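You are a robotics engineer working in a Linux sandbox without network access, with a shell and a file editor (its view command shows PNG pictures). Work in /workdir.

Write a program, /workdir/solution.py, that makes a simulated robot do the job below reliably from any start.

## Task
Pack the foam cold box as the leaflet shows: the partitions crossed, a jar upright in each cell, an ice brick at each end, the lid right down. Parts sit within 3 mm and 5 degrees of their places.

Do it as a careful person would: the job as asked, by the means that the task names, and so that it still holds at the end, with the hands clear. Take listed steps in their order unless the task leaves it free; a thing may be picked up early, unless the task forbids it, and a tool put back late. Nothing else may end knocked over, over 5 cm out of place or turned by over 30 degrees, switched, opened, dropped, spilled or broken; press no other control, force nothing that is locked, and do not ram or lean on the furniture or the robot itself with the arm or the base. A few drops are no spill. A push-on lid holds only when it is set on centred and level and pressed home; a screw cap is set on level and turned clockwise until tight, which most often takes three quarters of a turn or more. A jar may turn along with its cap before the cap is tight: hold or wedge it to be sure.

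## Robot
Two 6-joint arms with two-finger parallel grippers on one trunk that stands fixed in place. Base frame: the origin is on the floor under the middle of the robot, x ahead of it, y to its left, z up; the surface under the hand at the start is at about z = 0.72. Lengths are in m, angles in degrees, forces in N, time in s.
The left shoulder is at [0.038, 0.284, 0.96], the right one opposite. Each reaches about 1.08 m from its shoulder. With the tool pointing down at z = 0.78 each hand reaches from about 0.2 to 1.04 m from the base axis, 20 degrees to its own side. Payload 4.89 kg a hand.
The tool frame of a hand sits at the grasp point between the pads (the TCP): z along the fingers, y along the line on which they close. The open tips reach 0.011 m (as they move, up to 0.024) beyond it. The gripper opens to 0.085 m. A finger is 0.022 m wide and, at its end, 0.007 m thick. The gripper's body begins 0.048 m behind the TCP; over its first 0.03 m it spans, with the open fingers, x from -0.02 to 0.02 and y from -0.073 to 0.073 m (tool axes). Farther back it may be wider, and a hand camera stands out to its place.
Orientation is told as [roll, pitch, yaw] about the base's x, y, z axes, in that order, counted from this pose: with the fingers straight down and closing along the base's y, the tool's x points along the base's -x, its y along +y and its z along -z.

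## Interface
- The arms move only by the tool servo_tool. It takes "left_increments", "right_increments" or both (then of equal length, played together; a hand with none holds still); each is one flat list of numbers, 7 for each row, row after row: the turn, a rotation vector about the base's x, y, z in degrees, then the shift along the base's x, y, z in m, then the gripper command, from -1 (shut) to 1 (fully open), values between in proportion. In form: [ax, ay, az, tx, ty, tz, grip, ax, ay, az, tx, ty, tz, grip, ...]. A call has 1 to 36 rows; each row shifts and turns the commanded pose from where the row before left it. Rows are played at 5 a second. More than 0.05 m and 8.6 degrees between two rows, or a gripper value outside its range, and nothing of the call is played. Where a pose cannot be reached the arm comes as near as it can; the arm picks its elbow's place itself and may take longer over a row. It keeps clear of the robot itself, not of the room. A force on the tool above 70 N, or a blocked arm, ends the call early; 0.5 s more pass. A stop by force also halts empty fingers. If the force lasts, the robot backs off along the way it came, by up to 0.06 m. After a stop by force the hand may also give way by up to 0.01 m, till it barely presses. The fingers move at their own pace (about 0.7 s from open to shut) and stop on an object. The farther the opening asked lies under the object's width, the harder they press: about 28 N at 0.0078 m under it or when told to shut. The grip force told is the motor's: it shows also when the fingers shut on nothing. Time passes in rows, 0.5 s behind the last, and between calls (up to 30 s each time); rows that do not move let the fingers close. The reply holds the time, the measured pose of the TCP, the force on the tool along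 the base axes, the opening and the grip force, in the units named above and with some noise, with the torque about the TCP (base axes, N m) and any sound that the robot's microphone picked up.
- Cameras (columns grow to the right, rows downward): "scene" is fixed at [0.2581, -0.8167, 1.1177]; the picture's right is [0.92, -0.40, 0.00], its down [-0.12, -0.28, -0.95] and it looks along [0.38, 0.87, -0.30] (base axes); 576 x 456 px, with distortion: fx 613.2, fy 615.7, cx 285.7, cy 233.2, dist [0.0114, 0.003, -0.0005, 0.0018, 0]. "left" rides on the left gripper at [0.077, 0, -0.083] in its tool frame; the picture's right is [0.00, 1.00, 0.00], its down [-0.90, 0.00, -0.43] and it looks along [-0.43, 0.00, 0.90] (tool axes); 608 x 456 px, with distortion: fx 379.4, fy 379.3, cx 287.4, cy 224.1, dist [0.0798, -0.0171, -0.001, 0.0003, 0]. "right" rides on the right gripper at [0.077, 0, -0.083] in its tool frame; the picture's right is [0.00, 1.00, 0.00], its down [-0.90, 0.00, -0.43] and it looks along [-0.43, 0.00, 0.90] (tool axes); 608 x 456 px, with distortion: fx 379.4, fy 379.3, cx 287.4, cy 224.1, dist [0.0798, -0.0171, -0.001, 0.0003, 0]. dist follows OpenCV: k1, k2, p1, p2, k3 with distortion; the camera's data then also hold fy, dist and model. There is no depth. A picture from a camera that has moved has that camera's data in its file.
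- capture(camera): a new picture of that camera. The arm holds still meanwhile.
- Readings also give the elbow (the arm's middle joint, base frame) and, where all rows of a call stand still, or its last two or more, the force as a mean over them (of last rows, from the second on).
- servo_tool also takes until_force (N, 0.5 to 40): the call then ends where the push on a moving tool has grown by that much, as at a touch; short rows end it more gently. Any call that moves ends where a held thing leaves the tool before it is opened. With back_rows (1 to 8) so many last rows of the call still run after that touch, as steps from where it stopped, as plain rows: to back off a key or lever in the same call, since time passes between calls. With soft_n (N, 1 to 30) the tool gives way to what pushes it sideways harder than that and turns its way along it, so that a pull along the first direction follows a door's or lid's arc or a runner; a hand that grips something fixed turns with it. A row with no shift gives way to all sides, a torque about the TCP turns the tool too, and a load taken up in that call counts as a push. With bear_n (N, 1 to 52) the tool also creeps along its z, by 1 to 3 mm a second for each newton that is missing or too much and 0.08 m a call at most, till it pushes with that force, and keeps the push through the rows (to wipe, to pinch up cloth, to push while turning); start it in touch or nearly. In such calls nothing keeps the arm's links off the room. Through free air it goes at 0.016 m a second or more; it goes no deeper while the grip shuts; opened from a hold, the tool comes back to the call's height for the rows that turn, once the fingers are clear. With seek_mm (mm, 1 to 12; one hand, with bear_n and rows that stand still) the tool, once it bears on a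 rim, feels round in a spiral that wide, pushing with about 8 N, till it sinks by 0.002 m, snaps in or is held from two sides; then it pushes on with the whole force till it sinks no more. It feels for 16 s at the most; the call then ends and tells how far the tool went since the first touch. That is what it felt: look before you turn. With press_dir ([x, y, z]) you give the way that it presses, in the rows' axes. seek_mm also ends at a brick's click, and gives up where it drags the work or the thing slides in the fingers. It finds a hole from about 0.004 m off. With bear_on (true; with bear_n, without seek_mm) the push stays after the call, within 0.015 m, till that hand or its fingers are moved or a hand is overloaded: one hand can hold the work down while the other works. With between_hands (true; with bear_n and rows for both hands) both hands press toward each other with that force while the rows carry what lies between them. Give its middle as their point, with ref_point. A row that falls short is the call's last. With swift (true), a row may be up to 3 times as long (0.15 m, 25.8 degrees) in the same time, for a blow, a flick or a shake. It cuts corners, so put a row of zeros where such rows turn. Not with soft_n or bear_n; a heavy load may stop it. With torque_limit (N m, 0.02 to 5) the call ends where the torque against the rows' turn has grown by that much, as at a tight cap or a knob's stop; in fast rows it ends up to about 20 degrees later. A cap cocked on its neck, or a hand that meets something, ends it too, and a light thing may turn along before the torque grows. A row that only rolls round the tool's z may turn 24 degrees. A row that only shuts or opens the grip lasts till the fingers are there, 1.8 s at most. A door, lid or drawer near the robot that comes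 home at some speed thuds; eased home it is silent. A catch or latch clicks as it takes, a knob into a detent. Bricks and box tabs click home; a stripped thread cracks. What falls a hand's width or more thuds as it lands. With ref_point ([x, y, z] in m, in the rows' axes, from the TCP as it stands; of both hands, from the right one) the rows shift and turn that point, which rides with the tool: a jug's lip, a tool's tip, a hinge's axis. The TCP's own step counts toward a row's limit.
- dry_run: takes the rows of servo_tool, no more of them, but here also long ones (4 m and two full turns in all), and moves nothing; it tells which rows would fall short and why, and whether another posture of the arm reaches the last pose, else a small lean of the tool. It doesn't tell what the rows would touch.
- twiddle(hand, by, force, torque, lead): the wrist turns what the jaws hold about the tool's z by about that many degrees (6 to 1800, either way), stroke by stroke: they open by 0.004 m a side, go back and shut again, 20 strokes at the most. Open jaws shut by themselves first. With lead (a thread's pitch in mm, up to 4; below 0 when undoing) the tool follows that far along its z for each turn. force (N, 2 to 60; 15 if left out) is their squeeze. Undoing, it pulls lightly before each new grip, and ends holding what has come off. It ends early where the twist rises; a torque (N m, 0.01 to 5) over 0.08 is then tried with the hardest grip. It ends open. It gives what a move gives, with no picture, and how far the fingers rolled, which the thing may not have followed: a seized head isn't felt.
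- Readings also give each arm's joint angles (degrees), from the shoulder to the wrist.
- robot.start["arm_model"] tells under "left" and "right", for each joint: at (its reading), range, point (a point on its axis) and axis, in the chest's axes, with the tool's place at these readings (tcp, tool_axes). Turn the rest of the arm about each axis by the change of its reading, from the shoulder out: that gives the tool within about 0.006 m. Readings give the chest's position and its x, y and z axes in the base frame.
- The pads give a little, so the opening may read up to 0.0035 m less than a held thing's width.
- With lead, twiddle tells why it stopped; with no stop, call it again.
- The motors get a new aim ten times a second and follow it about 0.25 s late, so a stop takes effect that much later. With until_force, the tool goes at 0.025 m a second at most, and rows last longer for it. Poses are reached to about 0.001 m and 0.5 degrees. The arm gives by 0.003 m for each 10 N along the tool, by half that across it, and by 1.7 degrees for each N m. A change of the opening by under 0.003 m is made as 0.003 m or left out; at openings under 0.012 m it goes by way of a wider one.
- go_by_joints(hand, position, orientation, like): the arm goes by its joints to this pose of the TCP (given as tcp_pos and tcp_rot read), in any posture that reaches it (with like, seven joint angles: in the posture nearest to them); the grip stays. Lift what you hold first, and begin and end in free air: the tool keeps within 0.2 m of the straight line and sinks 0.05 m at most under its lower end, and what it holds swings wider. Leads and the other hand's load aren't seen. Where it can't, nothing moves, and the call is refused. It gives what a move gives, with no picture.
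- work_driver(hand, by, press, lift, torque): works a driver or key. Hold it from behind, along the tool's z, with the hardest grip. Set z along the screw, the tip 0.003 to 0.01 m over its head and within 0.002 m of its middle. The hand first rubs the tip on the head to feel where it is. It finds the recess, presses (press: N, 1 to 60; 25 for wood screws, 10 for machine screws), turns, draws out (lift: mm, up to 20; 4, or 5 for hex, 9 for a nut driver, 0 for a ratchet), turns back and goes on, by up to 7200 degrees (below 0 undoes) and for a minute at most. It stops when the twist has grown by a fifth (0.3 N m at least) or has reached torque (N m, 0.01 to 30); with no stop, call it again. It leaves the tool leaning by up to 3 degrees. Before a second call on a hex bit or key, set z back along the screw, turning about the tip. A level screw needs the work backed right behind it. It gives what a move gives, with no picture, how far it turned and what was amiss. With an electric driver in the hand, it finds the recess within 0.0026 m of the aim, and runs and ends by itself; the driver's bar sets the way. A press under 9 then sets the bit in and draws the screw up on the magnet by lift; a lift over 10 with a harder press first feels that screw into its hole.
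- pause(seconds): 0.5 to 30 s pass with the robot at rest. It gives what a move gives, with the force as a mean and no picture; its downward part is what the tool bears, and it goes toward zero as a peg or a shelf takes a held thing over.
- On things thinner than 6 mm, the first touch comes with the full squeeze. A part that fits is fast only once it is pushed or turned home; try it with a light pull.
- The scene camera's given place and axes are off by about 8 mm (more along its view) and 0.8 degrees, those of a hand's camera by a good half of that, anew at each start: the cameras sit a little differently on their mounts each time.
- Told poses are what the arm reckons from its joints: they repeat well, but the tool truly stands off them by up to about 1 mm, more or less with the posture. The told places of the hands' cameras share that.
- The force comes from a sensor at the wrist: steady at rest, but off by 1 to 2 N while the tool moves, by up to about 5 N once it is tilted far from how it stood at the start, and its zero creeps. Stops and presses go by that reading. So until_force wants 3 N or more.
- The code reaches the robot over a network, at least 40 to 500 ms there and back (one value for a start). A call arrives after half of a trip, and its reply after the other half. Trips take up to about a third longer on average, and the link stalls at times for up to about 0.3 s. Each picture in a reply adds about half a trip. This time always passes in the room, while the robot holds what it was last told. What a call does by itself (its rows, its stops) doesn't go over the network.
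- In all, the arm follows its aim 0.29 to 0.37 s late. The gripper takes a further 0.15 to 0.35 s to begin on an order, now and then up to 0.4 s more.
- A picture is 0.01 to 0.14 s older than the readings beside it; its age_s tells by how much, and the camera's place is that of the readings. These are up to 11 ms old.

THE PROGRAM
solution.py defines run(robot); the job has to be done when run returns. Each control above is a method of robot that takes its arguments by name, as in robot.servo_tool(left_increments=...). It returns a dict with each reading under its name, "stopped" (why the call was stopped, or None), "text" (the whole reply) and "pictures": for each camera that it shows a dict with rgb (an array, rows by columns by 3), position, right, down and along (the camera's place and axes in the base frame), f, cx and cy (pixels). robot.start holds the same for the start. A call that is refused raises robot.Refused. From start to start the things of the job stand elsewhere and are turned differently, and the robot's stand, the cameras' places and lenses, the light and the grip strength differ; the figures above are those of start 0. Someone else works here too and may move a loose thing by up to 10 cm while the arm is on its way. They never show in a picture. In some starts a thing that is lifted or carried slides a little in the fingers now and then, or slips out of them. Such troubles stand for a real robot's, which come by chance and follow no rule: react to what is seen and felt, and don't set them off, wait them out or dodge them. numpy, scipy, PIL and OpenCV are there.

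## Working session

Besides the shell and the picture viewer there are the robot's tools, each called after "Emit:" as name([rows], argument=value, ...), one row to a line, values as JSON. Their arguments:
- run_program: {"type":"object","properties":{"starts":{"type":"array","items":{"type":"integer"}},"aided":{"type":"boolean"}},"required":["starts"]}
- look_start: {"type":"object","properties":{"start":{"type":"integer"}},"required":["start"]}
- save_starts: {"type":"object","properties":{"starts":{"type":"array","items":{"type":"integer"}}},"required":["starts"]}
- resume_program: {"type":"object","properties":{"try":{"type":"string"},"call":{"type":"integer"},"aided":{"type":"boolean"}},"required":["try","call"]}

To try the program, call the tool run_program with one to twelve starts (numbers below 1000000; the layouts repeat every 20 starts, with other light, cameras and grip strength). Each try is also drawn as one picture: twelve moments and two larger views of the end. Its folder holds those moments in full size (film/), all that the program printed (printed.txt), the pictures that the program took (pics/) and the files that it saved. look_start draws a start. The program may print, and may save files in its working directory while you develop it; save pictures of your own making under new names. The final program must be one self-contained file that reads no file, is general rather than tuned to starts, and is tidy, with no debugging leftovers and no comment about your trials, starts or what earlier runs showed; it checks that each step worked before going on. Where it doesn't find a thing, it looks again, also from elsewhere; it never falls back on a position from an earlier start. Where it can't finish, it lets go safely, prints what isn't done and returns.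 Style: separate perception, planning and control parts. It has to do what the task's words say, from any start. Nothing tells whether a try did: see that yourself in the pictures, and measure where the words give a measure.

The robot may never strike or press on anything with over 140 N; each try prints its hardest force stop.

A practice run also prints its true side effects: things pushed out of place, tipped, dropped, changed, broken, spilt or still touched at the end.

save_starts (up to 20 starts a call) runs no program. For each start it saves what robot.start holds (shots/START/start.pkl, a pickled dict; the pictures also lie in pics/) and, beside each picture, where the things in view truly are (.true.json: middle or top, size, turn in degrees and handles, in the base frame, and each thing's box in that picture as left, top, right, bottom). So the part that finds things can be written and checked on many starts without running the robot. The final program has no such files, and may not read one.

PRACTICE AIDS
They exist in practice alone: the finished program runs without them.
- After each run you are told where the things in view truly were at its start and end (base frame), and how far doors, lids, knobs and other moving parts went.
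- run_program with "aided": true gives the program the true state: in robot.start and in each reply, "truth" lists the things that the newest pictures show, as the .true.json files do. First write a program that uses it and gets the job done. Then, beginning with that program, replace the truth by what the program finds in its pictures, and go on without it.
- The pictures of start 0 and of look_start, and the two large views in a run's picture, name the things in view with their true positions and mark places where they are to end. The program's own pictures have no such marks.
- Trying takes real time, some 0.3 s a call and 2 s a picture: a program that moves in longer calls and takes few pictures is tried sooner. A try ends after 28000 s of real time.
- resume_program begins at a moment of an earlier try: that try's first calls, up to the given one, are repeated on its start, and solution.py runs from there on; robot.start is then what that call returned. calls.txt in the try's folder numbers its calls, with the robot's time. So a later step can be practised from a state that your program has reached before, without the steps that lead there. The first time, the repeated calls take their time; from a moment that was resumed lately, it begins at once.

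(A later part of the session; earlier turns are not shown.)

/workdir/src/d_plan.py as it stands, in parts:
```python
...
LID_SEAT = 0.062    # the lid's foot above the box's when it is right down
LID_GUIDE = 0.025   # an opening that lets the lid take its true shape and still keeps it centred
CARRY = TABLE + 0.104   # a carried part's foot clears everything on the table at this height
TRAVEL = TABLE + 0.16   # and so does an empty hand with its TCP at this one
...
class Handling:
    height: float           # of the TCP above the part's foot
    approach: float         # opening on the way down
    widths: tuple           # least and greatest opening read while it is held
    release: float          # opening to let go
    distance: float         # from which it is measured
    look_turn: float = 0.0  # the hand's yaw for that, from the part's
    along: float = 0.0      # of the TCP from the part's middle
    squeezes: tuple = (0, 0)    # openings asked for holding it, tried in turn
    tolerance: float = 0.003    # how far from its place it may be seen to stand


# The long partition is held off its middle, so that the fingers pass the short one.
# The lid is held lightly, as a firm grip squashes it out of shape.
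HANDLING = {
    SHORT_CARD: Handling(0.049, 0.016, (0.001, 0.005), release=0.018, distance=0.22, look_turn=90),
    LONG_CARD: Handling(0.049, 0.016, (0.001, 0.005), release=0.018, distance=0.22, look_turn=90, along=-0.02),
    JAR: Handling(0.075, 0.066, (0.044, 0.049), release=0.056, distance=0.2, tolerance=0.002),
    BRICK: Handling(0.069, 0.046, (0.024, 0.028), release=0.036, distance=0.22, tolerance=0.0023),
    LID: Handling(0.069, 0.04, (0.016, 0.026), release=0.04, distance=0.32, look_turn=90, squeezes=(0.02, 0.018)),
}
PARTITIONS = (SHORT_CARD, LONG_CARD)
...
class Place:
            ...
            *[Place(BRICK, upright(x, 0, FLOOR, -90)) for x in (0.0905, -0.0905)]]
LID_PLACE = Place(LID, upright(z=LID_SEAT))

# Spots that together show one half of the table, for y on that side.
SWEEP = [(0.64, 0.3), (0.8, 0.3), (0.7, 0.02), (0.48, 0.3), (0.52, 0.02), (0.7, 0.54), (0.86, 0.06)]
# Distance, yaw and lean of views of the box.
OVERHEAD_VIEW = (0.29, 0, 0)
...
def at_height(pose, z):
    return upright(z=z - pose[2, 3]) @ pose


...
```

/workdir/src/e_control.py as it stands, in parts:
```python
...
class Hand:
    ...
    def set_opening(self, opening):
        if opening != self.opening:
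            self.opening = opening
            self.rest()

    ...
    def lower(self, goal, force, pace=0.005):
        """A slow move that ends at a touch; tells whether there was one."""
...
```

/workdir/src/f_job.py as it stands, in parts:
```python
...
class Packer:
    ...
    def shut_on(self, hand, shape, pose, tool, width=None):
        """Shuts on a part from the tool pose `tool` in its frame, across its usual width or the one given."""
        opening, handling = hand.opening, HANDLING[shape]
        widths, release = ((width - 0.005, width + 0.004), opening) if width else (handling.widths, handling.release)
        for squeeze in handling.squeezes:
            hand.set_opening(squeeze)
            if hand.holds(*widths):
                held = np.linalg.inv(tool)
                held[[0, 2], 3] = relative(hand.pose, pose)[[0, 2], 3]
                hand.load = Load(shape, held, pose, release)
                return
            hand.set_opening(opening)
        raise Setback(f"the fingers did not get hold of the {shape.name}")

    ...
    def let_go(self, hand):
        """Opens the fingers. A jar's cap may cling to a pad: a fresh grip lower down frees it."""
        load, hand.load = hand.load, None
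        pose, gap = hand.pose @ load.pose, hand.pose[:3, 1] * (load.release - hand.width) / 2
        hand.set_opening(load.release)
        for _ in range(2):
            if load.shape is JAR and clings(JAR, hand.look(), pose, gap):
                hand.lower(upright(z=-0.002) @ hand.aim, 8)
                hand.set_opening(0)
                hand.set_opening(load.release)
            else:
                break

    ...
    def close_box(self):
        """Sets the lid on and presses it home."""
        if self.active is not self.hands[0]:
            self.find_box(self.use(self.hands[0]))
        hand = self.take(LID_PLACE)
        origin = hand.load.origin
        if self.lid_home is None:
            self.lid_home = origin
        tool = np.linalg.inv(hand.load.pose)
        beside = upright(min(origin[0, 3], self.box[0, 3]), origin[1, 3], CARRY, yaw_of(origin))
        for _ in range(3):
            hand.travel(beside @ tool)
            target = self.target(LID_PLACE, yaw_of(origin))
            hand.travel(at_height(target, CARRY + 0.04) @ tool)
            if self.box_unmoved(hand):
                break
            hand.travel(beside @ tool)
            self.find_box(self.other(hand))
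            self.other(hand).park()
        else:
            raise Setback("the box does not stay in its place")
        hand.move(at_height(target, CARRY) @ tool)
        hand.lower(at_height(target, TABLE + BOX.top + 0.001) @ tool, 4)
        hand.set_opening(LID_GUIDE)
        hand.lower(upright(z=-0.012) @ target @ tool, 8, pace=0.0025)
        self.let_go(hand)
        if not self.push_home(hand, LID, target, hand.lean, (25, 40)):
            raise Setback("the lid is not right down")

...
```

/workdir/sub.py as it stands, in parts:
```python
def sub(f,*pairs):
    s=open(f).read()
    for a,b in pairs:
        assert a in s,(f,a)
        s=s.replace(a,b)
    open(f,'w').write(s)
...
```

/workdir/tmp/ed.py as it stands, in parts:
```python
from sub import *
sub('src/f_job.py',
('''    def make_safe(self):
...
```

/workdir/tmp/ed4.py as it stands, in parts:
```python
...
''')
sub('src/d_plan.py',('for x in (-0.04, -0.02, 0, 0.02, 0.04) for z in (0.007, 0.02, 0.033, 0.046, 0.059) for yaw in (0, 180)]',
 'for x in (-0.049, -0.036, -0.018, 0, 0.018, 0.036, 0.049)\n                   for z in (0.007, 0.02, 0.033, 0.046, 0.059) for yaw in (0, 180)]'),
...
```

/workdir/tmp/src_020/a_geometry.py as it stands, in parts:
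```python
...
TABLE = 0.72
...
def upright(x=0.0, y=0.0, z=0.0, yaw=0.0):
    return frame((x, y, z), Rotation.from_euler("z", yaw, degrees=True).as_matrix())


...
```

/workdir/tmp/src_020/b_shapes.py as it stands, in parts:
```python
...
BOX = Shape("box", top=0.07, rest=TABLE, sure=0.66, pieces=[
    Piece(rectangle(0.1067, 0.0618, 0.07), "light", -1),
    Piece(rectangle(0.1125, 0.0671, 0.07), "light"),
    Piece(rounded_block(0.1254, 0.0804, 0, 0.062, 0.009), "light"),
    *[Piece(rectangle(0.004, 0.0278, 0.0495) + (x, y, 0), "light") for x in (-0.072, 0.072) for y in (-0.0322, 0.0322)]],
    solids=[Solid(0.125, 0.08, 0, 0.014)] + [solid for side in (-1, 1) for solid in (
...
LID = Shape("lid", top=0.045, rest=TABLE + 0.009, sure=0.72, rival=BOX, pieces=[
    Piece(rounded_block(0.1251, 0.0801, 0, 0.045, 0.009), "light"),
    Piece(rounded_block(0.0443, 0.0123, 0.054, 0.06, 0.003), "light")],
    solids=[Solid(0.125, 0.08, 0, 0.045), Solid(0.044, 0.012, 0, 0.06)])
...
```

```bash
cd /workdir && grep -v '^$' runs/018_start50/printed.txt | cut -c1-220 | head -40; echo; grep -v '^$' runs/019_start50/printed.txt | cut -c1-220 | head -40; cat src/b_shapes.py
```

```text
[0.757  0.3075 0.7984]
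23: 23.2/2.2 31.2/1.2! 23.9/4.7 23.2/3.1 23.2/2.2 23.2/2.3 up 23.2/2.3 up 22.8/2.4 [([0.756, 0.308, 0.799], [0.25, 0.16, 0.06], 0)]
     [([0.757, 0.308, 0.759], [0.25, 0.16, 0.06], 0)]
23: 23.9/4.9 32.7/0.9! 23.6/6.7 32.7/0.1! 23.9/4.1 23.2/2.9 up 23.2/2.1 up 23.2/2.5 [([0.756, 0.308, 0.798], [0.25, 0.16, 0.06], 0)]
     [([0.757, 0.308, 0.759], [0.25, 0.16, 0.06], 0)]
22: 22.8/3.3 31.9/0.0! 22.8/2.1 22.8/1.9 22.8/2.4 22.8/2.5 up 22.8/1.9 up 22.8/1.8 [([0.757, 0.308, 0.798], [0.25, 0.16, 0.06], 0)]
     [([0.757, 0.309, 0.759], [0.25, 0.16, 0.06], 0)]
22: 22.8/2.1 22.8/2.2 22.8/2.3 22.8/2.6 22.8/2.4 22.8/2.1 up 22.8/1.8 up 22.8/2.6 [([0.757, 0.308, 0.799], [0.25, 0.16, 0.06], 0)]
     [([0.757, 0.308, 0.759], [0.25, 0.16, 0.06], 0)]
21: 22.0/4.1 22.0/3.9 21.7/4.0 21.7/3.2 21.7/4.0 21.7/3.5 up 21.7/3.0 up 29.3/1.9! [([0.756, 0.308, 0.759], [0.25, 0.16, 0.06], 0)]
     [([0.756, 0.308, 0.759], [0.25, 0.16, 0.06], 0)]
21: 22.0/3.6 22.0/4.0 22.0/3.2 22.0/3.8 22.0/3.6 22.0/3.2 up 22.0/3.7 up 21.7/2.7 [([0.757, 0.308, 0.799], [0.25, 0.16, 0.06], 0)]
     [([0.757, 0.308, 0.759], [0.25, 0.16, 0.06], 0)]
20: 21.3/3.8 21.3/4.3 21.3/3.9 21.3/4.1 21.3/3.8 21.3/4.1 up 21.3/3.8 up 21.3/4.2 [([0.757, 0.308, 0.799], [0.25, 0.16, 0.06], 0)]
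     [([0.757, 0.308, 0.759], [0.25, 0.16, 0.06], 0)]
19: 20.9/8.1 20.5/6.1 20.5/5.9 20.5/6.2 20.5/5.4 20.5/5.9 up 20.5/5.7 up 20.5/5.0 [([0.757, 0.308, 0.799], [0.25, 0.16, 0.06], 0)]
     [([0.757, 0.308, 0.759], [0.25, 0.16, 0.06], 0)]
17: 19.4/11.6 19.4/7.0 19.8/7.5 19.8/7.7 19.8/7.4 19.8/7.7 up 19.4/7.2 up 19.4/7.5 [([0.757, 0.308, 0.799], [0.25, 0.16, 0.06], 0)]
     [([0.757, 0.308, 0.759], [0.25, 0.16, 0.06], 0)]
0: 20.1/22.9 16.3/23.5 16.0/24.0 16.0/24.4 16.0/23.9 16.0/23.9 up 16.0/23.9 up 16.0/23.9 [([0.757, 0.308, 0.799], [0.25, 0.16, 0.06], 0)]
     [([0.757, 0.308, 0.759], [0.25, 0.16, 0.06], 0)]

[0.757  0.3075 0.7984]
19: 20.9/8.2 20.5/5.3 20.5/5.4 up 20.5/4.8 up 20.5/5.1 up 20.5/5.4 up 20.5/5.4 [0.757, 0.308, 0.799]
0: 20.5/23.9 16.3/24.0 16.0/24.0 up 16.0/23.8 up 16.0/23.4 up 16.0/23.9 up 16.0/24.0 [0.757, 0.308, 0.799]
23: 24.3/5.7 24.7/4.6! 23.9/2.8 up 23.6/1.7 up 23.6/1.4 up 23.6/1.5 up 23.6/1.1 [0.756, 0.309, 0.799]
20: 21.3/7.3 21.3/4.4 21.3/4.6 up 21.3/4.6 up 21.3/4.5 up 21.3/4.4 up 21.3/3.8 [0.757, 0.309, 0.799]
19: 20.5/6.3 20.5/6.1 20.5/5.9 up 20.5/5.6 up 20.5/6.4 up 20.5/5.9 up 20.5/5.5 [0.757, 0.309, 0.799]
0: 20.1/23.3 16.3/24.0 16.0/23.1 up 16.0/24.2 up 16.0/23.7 up 16.0/23.4 up 16.0/23.7 [0.757, 0.308, 0.799]
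23: 30.0/0.1 24.7/4.1! 23.9/2.2 up 23.6/1.7 up 23.6/1.8 up 23.6/1.4 up 23.6/1.2 [0.757, 0.308, 0.797]
20: 21.7/7.6 21.3/3.8 21.3/4.6 up 21.3/4.2 up 21.3/4.1 up 21.3/4.1 up 21.3/3.8 [0.757, 0.308, 0.799]
19: 20.9/7.6 20.5/5.0 20.5/4.9 up 20.5/4.9 up 20.5/5.2 up 20.5/5.2 up 20.5/5.5 [0.757, 0.308, 0.798]
0: 20.1/23.2 16.3/22.9 16.0/22.8 up 16.0/24.1 up 16.0/23.5 up 16.0/23.9 up 16.0/24.2 [0.757, 0.308, 0.798]
23: 33.1/0.1 24.7/6.6! 23.6/3.9 up 23.2/2.4 up 22.8/2.2 up 22.8/2.6 up 22.8/2.3 [0.756, 0.308, 0.799]
20: 21.3/3.6 21.3/4.3 21.3/3.9 up 21.3/3.5 up 21.3/3.9 up 21.3/4.1 up 21.3/4.0 [0.757, 0.308, 0.799]
19: 20.9/6.2 20.5/5.7 20.5/5.7 up 20.5/5.4 up 20.5/5.1 up 20.5/5.7 up 20.5/5.1 [0.757, 0.308, 0.799]
0: 19.8/23.2 16.3/23.7 16.0/23.7 up 16.0/23.5 up 16.0/23.8 up 16.0/24.0 up 16.0/23.7 [0.756, 0.308, 0.798]
23: 23.9/5.5 31.9/0.8! 23.9/4.7 up 25.8/0.9! up 22.8/0.1 up 22.8/0.0 up 22.8/0.0 [0.757, 0.306, 0.759]
20: 21.3/5.2 21.3/2.9 21.7/3.5 up 21.7/4.4 up 21.3/4.4 up 21.3/4.0 up 21.3/3.9 [0.757, 0.306, 0.798]
19: 20.9/6.4 20.5/6.4 20.5/5.4 up 20.5/6.1 up 20.5/5.6 up 20.5/5.5 up 20.5/5.6 [0.757, 0.306, 0.799]
0: 19.8/23.2 16.3/24.1 16.0/23.7 up 16.0/23.8 up 16.0/23.7 up 16.0/24.2 up 16.0/23.7 [0.756, 0.306, 0.799]
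23: 24.3/5.7 31.5/1.4! 23.9/4.6 up 23.2/0.0! up 23.2/0.0 up 23.2/0.1 up 23.2/0.0 [0.756, 0.306, 0.759]
20: 21.3/5.3 21.3/2.6 21.3/3.8 up 21.3/3.8 up 21.3/3.8 up 21.3/4.7 up 21.3/3.9 [0.757, 0.306, 0.799]
19: 20.5/6.2 20.5/5.8 20.5/5.8 up 20.5/4.5 up 20.5/5.6 up 20.5/5.7 up 20.5/5.8 [0.757, 0.306, 0.799]
0: 20.1/23.3 16.3/23.1 16.0/24.3 up 16.0/23.8 up 16.0/23.1 up 16.0/23.2 up 16.0/23.6 [0.757, 0.306, 0.799]
23: 24.3/6.0 25.1/5.3! 22.0/19.6 up 23.2/0.1! up 23.2/0.0 up 23.2/0.0 up 23.2/0.0 [0.757, 0.306, 0.759]
20: 21.3/6.3 21.3/4.2 21.3/4.4 up 21.3/4.5 up 21.3/3.9 up 21.3/4.9 up 21.3/4.4 [0.757, 0.306, 0.799]
19: 20.9/7.8 20.5/6.0 20.5/5.4 up 20.5/5.1 up 20.5/4.9 up 20.5/4.8 up 20.5/4.8 [0.757, 0.306, 0.799]
0: 19.4/23.5 16.3/23.6 16.0/23.7 up 16.0/23.5 up 16.0/23.9 up 16.0/23.6 up 16.0/24.0 [0.757, 0.306, 0.799]
23: 23.9/5.4 33.1/0.0! 23.9/5.0 up 23.2/2.9 up 23.2/1.7 up 22.8/2.4 up 22.8/2.0 [0.757, 0.305, 0.799]
20: 21.3/5.3 21.3/4.1 21.3/4.4 up 21.3/3.7 up 21.3/4.5 up 21.3/4.2 up 21.3/3.7 [0.757, 0.305, 0.799]


# ============================================================================
# Perception: things are known by the outlines of their convex pieces.
# ============================================================================

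# Mixes of red, green and blue in which a colour stands out from what is round it.
HUES = {"tan": (1.0, -0.5, -0.5), "gold": (-0.6, 1.6, -1.0), "blue": (-1.0, 0.0, 1.0)}
# The least change per pixel that counts as an edge.
EDGE_SLOPE = {"light": 0.022, "tan": 0.012, "gold": 0.012, "blue": 0.016}
# Colours as the logarithms of red and of blue over green: the two ends of each one's range, and its width.
COLOURS = {"gold": ((0.18, -0.55), (0.28, -1.3), 0.12), "orange": ((0.51, -0.22), (0.74, -1.3), 0.115),
           "blue": ((-0.46, 0.37), (-1.0, 0.55), 0.24)}
PAINTS = ["plain", *COLOURS]


def rectangle(half_x, half_y, z):
    return np.array([(x, y, z) for x in (-half_x, half_x) for y in (-half_y, half_y)])


def disc(radius, z):
    angles = np.linspace(0, 2 * np.pi, 48, endpoint=False)
    return np.c_[radius * np.cos(angles), radius * np.sin(angles), np.full(48, z)]


def rounded_block(half_x, half_y, bottom, top, radius):
    octant = np.array([step for step in itertools.product(range(5), repeat=3) if sum(step) == 4], float)
    octant *= radius / np.linalg.norm(octant, axis=1, keepdims=True)
    corner = np.array([half_x, half_y, (top - bottom) / 2]) - radius + octant
    corners = [corner * signs for signs in itertools.product((-1, 1), repeat=3)]
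    return np.vstack(corners) + (0, 0, (top + bottom) / 2)


def card_corners(half):
    profile = [(half - 0.004, 0), (half, 0.004), (half, 0.046), (half - 0.004, 0.05)]
    return np.array([(side * x, y, z) for x, z in profile for side in (-1, 1) for y in (-0.0018, 0.0018)])


@dataclass(eq=False)
class Piece:
    """A convex set of points; `sign` is 1 if it has more of the channel than its surroundings."""
    points: np.ndarray
    channel: str
    sign: int = 1


@dataclass
class Solid:
    """An upright block, or a cylinder if it has no half_y."""
    half_x: float
    half_y: float
    bottom: float
    top: float
    paint: str = "plain"
    x: float = 0.0
    y: float = 0.0

    def distance(self, points):
        """From its surface to the points; negative inside."""
        x, y, z = np.moveaxis(points - (self.x, self.y, (self.bottom + self.top) / 2), -1, 0)
        level = [np.abs(x) - self.half_x, np.abs(y) - self.half_y] if self.half_y else [np.hypot(x, y) - self.half_x]
        beyond = np.array(level + [np.abs(z) - (self.top - self.bottom) / 2])
        return np.linalg.norm(np.maximum(beyond, 0), axis=0) + np.minimum(beyond.max(axis=0), 0)


def distance_to(solids, points):
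    return np.min([solid.distance(points) for solid in solids], axis=0)


def skin(solids, spacing, middle=0.0):
    """Evenly spread points of a body's surface, with their normals and the numbers of their paints."""
    extent = np.max([(abs(solid.x) + solid.half_x, abs(solid.y) + (solid.half_y or solid.half_x),
                      max(solid.top - middle, middle - solid.bottom)) for solid in solids], axis=0)
    axes = [np.arange(-count, count + 1) * spacing for count in np.ceil(extent / spacing)]
    grid = np.stack(np.meshgrid(*axes), -1).reshape(-1, 3) + (0, 0, middle)
    points = grid[np.abs(distance_to(solids, grid) - 1e-6) < spacing / 2]
    normals = np.stack([distance_to(solids, points + step) - distance_to(solids, points - step)
                        for step in np.eye(3) * 1e-4], -1)
    normals /= np.linalg.norm(normals, axis=1, keepdims=True) + 1e-12
    points = points - normals * distance_to(solids, points)[:, None]
    paints = np.array([PAINTS.index(solid.paint) for solid in solids])
    return points, normals, paints[np.argmin([solid.distance(points) for solid in solids], axis=0)]


@dataclass(eq=False)
class Shape:
    """A kind of thing, with its origin under its middle and x along its length."""
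    name: str
    pieces: list
    solids: list
    top: float              # height of its upper face
    rest: float             # where its foot is expected before it is packed
    sure: float             # support from which a fit counts as the thing
    round: bool = False
    rival: object = None    # another shape that this one's outline partly fits
    bulk: object = None     # points that span it, where the pieces don't

    @property
    def points(self):
        return np.vstack([piece.points for piece in self.pieces]) if self.bulk is None else self.bulk

    @property
    def middle(self):
        return np.array([0, 0, self.top / 2])

    @functools.cache
    def skin(self, spacing):
        return skin(self.solids, spacing, self.top / 2)


def top_of(shape, pose):
    return apply(pose, (0, 0, shape.top))


def foot_of(shape, pose):
    """The height of a thing's lowest point."""
    return apply(pose, shape.points)[:, 2].min()


def tipped(shape, pose, roll, pitch):
    """The pose turned about the middle of the thing's top."""
    return pose @ nudge((0, 0, shape.top, roll, pitch, 0)) @ upright(z=-shape.top)


BOX = Shape("box", top=0.07, rest=TABLE, sure=0.66, pieces=[
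    Piece(rectangle(0.1067, 0.0618, 0.07), "light", -1),
    Piece(rectangle(0.1125, 0.0671, 0.07), "light"),
    Piece(rounded_block(0.1254, 0.0804, 0, 0.062, 0.009), "light"),
    *[Piece(rectangle(0.004, 0.0278, 0.0495) + (x, y, 0), "light") for x in (-0.072, 0.072) for y in (-0.0322, 0.0322)]],
    solids=[Solid(0.125, 0.08, 0, 0.014)] + [solid for side in (-1, 1) for solid in (
        Solid(0.009, 0.08, 0, 0.061, x=side * 0.116), Solid(0.003, 0.067, 0, 0.07, x=side * 0.11),
        Solid(0.125, 0.009, 0, 0.061, y=side * 0.071), Solid(0.112, 0.003, 0, 0.07, y=side * 0.065),
        Solid(0.004, 0.07, 0, 0.0495, x=side * 0.072))])
SHADED_BOX = replace(BOX, sure=0.54)     # as seen from close by, in the shadow of the hand
LID = Shape("lid", top=0.045, rest=TABLE + 0.009, sure=0.72, rival=BOX, pieces=[
    Piece(rounded_block(0.1251, 0.0801, 0, 0.045, 0.009), "light"),
    Piece(rounded_block(0.0443, 0.0123, 0.054, 0.06, 0.003), "light")],
    solids=[Solid(0.125, 0.08, 0, 0.045), Solid(0.044, 0.012, 0, 0.06)])
LONG_CARD = Shape("long partition", top=0.05, rest=TABLE + 0.009, sure=0.74, pieces=[
    Piece(card_corners(0.0752), "tan")],
    solids=[Solid(0.075, 0.0018, 0, 0.05)])
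SHORT_CARD = Shape("short partition", top=0.05, rest=TABLE + 0.009, sure=0.7, rival=LONG_CARD, pieces=[
    Piece(card_corners(0.0592), "tan")],
    solids=[Solid(0.059, 0.0018, 0, 0.05)])
JAR = Shape("jar", top=0.072, rest=TABLE + 0.004, sure=0.68, round=True, pieces=[
    Piece(np.vstack([disc(0.023, 0.0575), disc(0.023, 0.071), disc(0.0218, 0.0722)]), "gold")],
    bulk=np.vstack([disc(0.025, 0), disc(0.025, 0.05), disc(0.023, 0.072)]),
    solids=[Solid(0.02399, 0, 0, 0.071, "orange"), Solid(0.024, 0, 0.011, 0.041), Solid(0.024, 0, 0.0575, 0.072, "gold")])
FALLEN_JAR = replace(JAR, pieces=[
    *JAR.pieces, Piece(np.vstack([disc(0.022, 0), disc(0.0245, 0.003), disc(0.025, 0.0135)]), "tan")])
BRICK = Shape("ice brick", top=0.066, rest=TABLE + 0.004, sure=0.66, pieces=[
    Piece(rounded_block(0.056, 0.0132, 0, 0.066, 0.005), "blue"),
    Piece(np.vstack([disc(0.008, 0.066), disc(0.008, 0.0706)]), "blue", -1)],
    solids=[Solid(0.0552, 0.0126, 0.0006, 0.0654, "blue"), Solid(0.008, 0, 0.05, 0.0706)])
```

```bash
cd /workdir && cp -r src tmp/src_024 && cat > tmp/ed1.py <<'EOF'
from sub import sub
sub('src/d_plan.py',
('''LID_GUIDE = 0.025   # an opening that lets the lid take its true shape and still keeps it centred
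''', ''),
('''    squeezes: tuple = (0, 0)    # openings asked for holding it, tried in turn
''', ''),
('''# The lid is held lightly, as a firm grip squashes it out of shape.
''', ''),
('''    LID: Handling(0.069, 0.04, (0.016, 0.026), release=0.04, distance=0.32, look_turn=90, squeezes=(0.02, 0.018)),
''', '''    LID: Handling(0.069, 0.04, (0.012, 0.028), release=0.04, distance=0.32, look_turn=90),
'''),
('''LID_PLACE = Place(LID, upright(z=LID_SEAT))
''', '''LID_PLACE = Place(LID, upright(z=LID_SEAT))
# A firm grip squashes the lid out of shape, so the fingers ease as it comes down, till they only keep it centred.
# For each stage: the opening, the height above its seat that it goes down to, and the push that ends it sooner.
LID_DESCENT = [(0.02, 0.009, 4), (0.025, -0.012, 8)]
'''))
sub('src/f_job.py',
('''        for squeeze in handling.squeezes:
            hand.set_opening(squeeze)
''', '''        for _ in range(2):
            hand.set_opening(0)
'''),
('''        hand.lower(at_height(target, TABLE + BOX.top + 0.001) @ tool, 4)
        hand.set_opening(LID_GUIDE)
        hand.lower(upright(z=-0.012) @ target @ tool, 8, pace=0.0025)
        self.let_go(hand)
''', '''        hand.load = None
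        for opening, height, force in LID_DESCENT:
            hand.set_opening(opening)
            hand.lower(upright(z=height) @ target @ tool, force, pace=0.0025)
        hand.set_opening(HANDLING[LID].release)
'''))
EOF
PYTHONPATH=. python3 tmp/ed1.py && python3 showlog.py runs/024_start45 198 260 '.' | grep -v -E 'dry|packed|consensus' | cut -c1-230 | head -70
```

```text
   [90] refine grasp lid v0.53 s0.92 w0.77 err [-0.0, 0.2, -0.2, 0.5]
198 l close_box/take/grasp/move/play [0.7996, 0.3737, 0.8385] Fz 0.8 w 0.0397 0.0  []
199 l /take/grasp/feel_toward/lower/play [0.7996, 0.3745, 0.7989] Fz 0.9 w 0.0397 0.1  []
200 l rasp/shut_on/set_opening/rest/play [0.7995, 0.3746, 0.7993] Fz 3.8 w 0.0216 6.9  [('foam lid', (0.799, 0.374, 0.759), -95.0, 0)]
201 l close_box/take/rise/move/play [0.7999, 0.3741, 0.8959] Fz -0.4 w 0.0208 3.5  [('foam lid', (0.799, 0.374, 0.855), -95.0, 0)]
202 l close_box/move/play [0.7406, 0.3753, 0.8947] Fz -0.6 w 0.0208 3.5  [('foam lid', (0.74, 0.375, 0.855), -95.0, 0)]
   [90] PRINT Setback-dropper lid 9 18
203 l close_box/move/play [0.7412, 0.0097, 0.9351] Fz 0.3 w 0.0195 0.0  [('foam lid', (0.683, 0.083, 0.794), -138.0, 34)]
204 l ox/move/check_load/holds/rest/play [0.7412, 0.0097, 0.9351] Fz 0.3 w 0.0195 0.2  []
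   [90] PRINT Setback: the lid slipped out of the fingers.
205 l ghtings/survey/look_from/move/play [0.7468, 0.3006, 1.0972] Fz 0.3 w 0.0853 0.0  []
206 l ar_box/measure/look_from/move/play [0.8821, 0.1728, 1.0477] Fz 0.2 w 0.0853 0.1  []
207 l ar_box/measure/look_from/move/play [0.8834, 0.1708, 1.0476] Fz 0.6 w 0.0853 0.0  []
208 l ar_box/measure/look_from/move/play [0.8839, 0.1702, 1.0466] Fz 0.2 w 0.0853 0.0  []
209 l ar_box/measure/look_from/move/play [0.8843, 0.1695, 1.0453] Fz 0.4 w 0.0853 0.0  []
   [93] lid clear_box/measure 2 False 34
210 l ghtings/survey/look_from/move/play [0.5871, 0.3008, 1.0969] Fz 0.0 w 0.0853 0.0  []
   [94] lid clear_box/sightings/seek_fallen 1 False 34
211 l ghtings/survey/look_from/move/play [0.6473, 0.5405, 1.0967] Fz 0.5 w 0.0853 0.0  []
   [95] lid clear_box/sightings/seek_fallen 1 False 34
212 l ghtings/survey/look_from/move/play [0.8078, 0.0602, 1.097] Fz 0.4 w 0.0853 0.1  []
   [96] lid clear_box/sightings/seek_fallen 1 False 34
213 l ghtings/survey/look_from/move/play [0.4278, 0.2999, 1.0966] Fz 0.3 w 0.0853 0.0  []
   [97] lid clear_box/sightings/seek_fallen 1 False 34
214 l ghtings/survey/look_from/move/play [0.6473, 0.0205, 1.0967] Fz 0.6 w 0.0853 0.0  []
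   [98] lid clear_box/sightings/seek_fallen 1 False 34
215 l ightings/survey/use/park/move/play [0.4503, 0.4202, 1.0504] Fz 0.5 w 0.0853 0.1  []
216 r ghtings/survey/look_from/move/play [0.6475, -0.0198, 1.0959] Fz -0.3 w 0.0848 0.0  []
   [99] lid clear_box/sightings/seek_fallen 1 False 34
217 r ghtings/survey/look_from/move/play [0.8078, -0.0597, 1.0955] Fz 0.2 w 0.0848 0.0  []
   [100] lid clear_box/sightings/seek_fallen 1 False 34
218 r ightings/survey/use/park/move/play [0.4506, -0.4193, 1.0495] Fz 0.1 w 0.0848 0.1  []
219 l ghtings/survey/look_from/move/play [0.4677, 0.0204, 1.0961] Fz 0.4 w 0.0853 0.0  []
   [101] lid clear_box/sightings/seek_fallen 1 (array([0.681, 0.082, 0.798]), np.float64(34.0), (array([-1.9, -0.7,  3.7]), np.float64(-0.3))) 34
220 l ar_box/measure/look_from/move/play [0.661, 0.1053, 1.0319] Fz 0.0 w 0.0853 0.0  []
221 l ar_box/measure/look_from/move/play [0.7209, 0.0378, 1.0183] Fz -0.4 w 0.0853 0.1  []
222 l ar_box/measure/look_from/move/play [0.7209, 0.038, 1.0179] Fz -0.8 w 0.0853 0.0  []
   [103] lid clear_box/measure 2 False 34
223 l ightings/survey/use/park/move/play [0.4502, 0.4191, 1.0504] Fz -0.1 w 0.0853 0.1  []
224 r ghtings/survey/look_from/move/play [0.4676, -0.0199, 1.0961] Fz 0.2 w 0.0848 0.1  []
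   [104] lid clear_box/sightings/seek_fallen 1 (array([0.681, 0.082, 0.799]), np.float64(34.2), (array([-2.4, -1.3,  4.8]), np.float64(-0.7))) 34
225 r clear_box/use/park/move/play [0.4512, -0.4196, 1.0494] Fz -0.1 w 0.0848 0.0  []
226 l ar_box/measure/look_from/move/play [0.6602, 0.1038, 1.0324] Fz -0.5 w 0.0853 0.0  []
227 l ar_box/measure/look_from/move/play [0.7193, 0.0359, 1.0185] Fz -1.0 w 0.0853 0.0  []
228 l ar_box/measure/look_from/move/play [0.7191, 0.0361, 1.0187] Fz -0.6 w 0.0853 0.2  []
   [106] lid clear_box/measure 2 False 34
229 l ightings/survey/use/park/move/play [0.4498, 0.4199, 1.0499] Fz -0.1 w 0.0853 0.1  []
230 r ghtings/survey/look_from/move/play [0.7475, -0.2992, 1.0956] Fz 0.0 w 0.0848 0.1  []
   [107] lid clear_box/sightings/seek_fallen 1 False 34
231 r ghtings/survey/look_from/move/play [0.587, -0.2994, 1.0952] Fz -0.2 w 0.0848 0.0  []
   [108] lid clear_box/sightings/seek_fallen 1 False 34
232 r ghtings/survey/look_from/move/play [0.4271, -0.3, 1.096] Fz -0.1 w 0.0848 0.0  []
   [109] lid clear_box/sightings/seek_fallen 1 False 34
233 r ghtings/survey/look_from/move/play [0.6471, -0.5398, 1.0956] Fz 0.1 w 0.0848 0.1  []
   [110] lid clear_box/sightings/seek_fallen 1 False 34
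234 r o_box/find_box/look_from/move/play [0.7296, 0.0153, 0.9826] Fz 0.3 w 0.0848 0.2  []
   [111] spot look_into_box/find_box box None
235 r ox/box_guesses/look_from/move/play [0.6465, -0.0205, 1.0959] Fz 0.2 w 0.0848 0.0  []
236 r o_box/find_box/look_from/move/play [0.7315, 0.0155, 0.9824] Fz 0.8 w 0.0848 0.1  []
   [113] spot look_into_box/find_box box None
237 r ox/box_guesses/look_from/move/play [0.466, -0.0198, 1.0961] Fz 0.0 w 0.0848 0.1  []
238 r o_box/find_box/look_from/move/play [0.7297, 0.0158, 0.9822] Fz 0.1 w 0.0848 0.1  []
   [115] spot look_into_box/find_box box None
239 r ox/box_guesses/look_from/move/play [0.8067, -0.0601, 1.0964] Fz 0.4 w 0.0848 0.0  []
240 r o_box/find_box/look_from/move/play [0.7306, 0.0153, 0.9826] Fz 0.2 w 0.0848 0.0  []
   [117] spot look_into_box/find_box box None
241 r ox/box_guesses/look_from/move/play [0.5867, -0.3003, 1.0961] Fz -0.2 w 0.0848 0.2  []
242 r o_box/find_box/look_from/move/play [0.7325, 0.0165, 0.9821] Fz 0.3 w 0.0848 0.0  []
   [119] spot look_into_box/find_box box None
243 r ox/box_guesses/look_from/move/play [0.7467, -0.3003, 1.0959] Fz 0.2 w 0.0848 0.2  []
```

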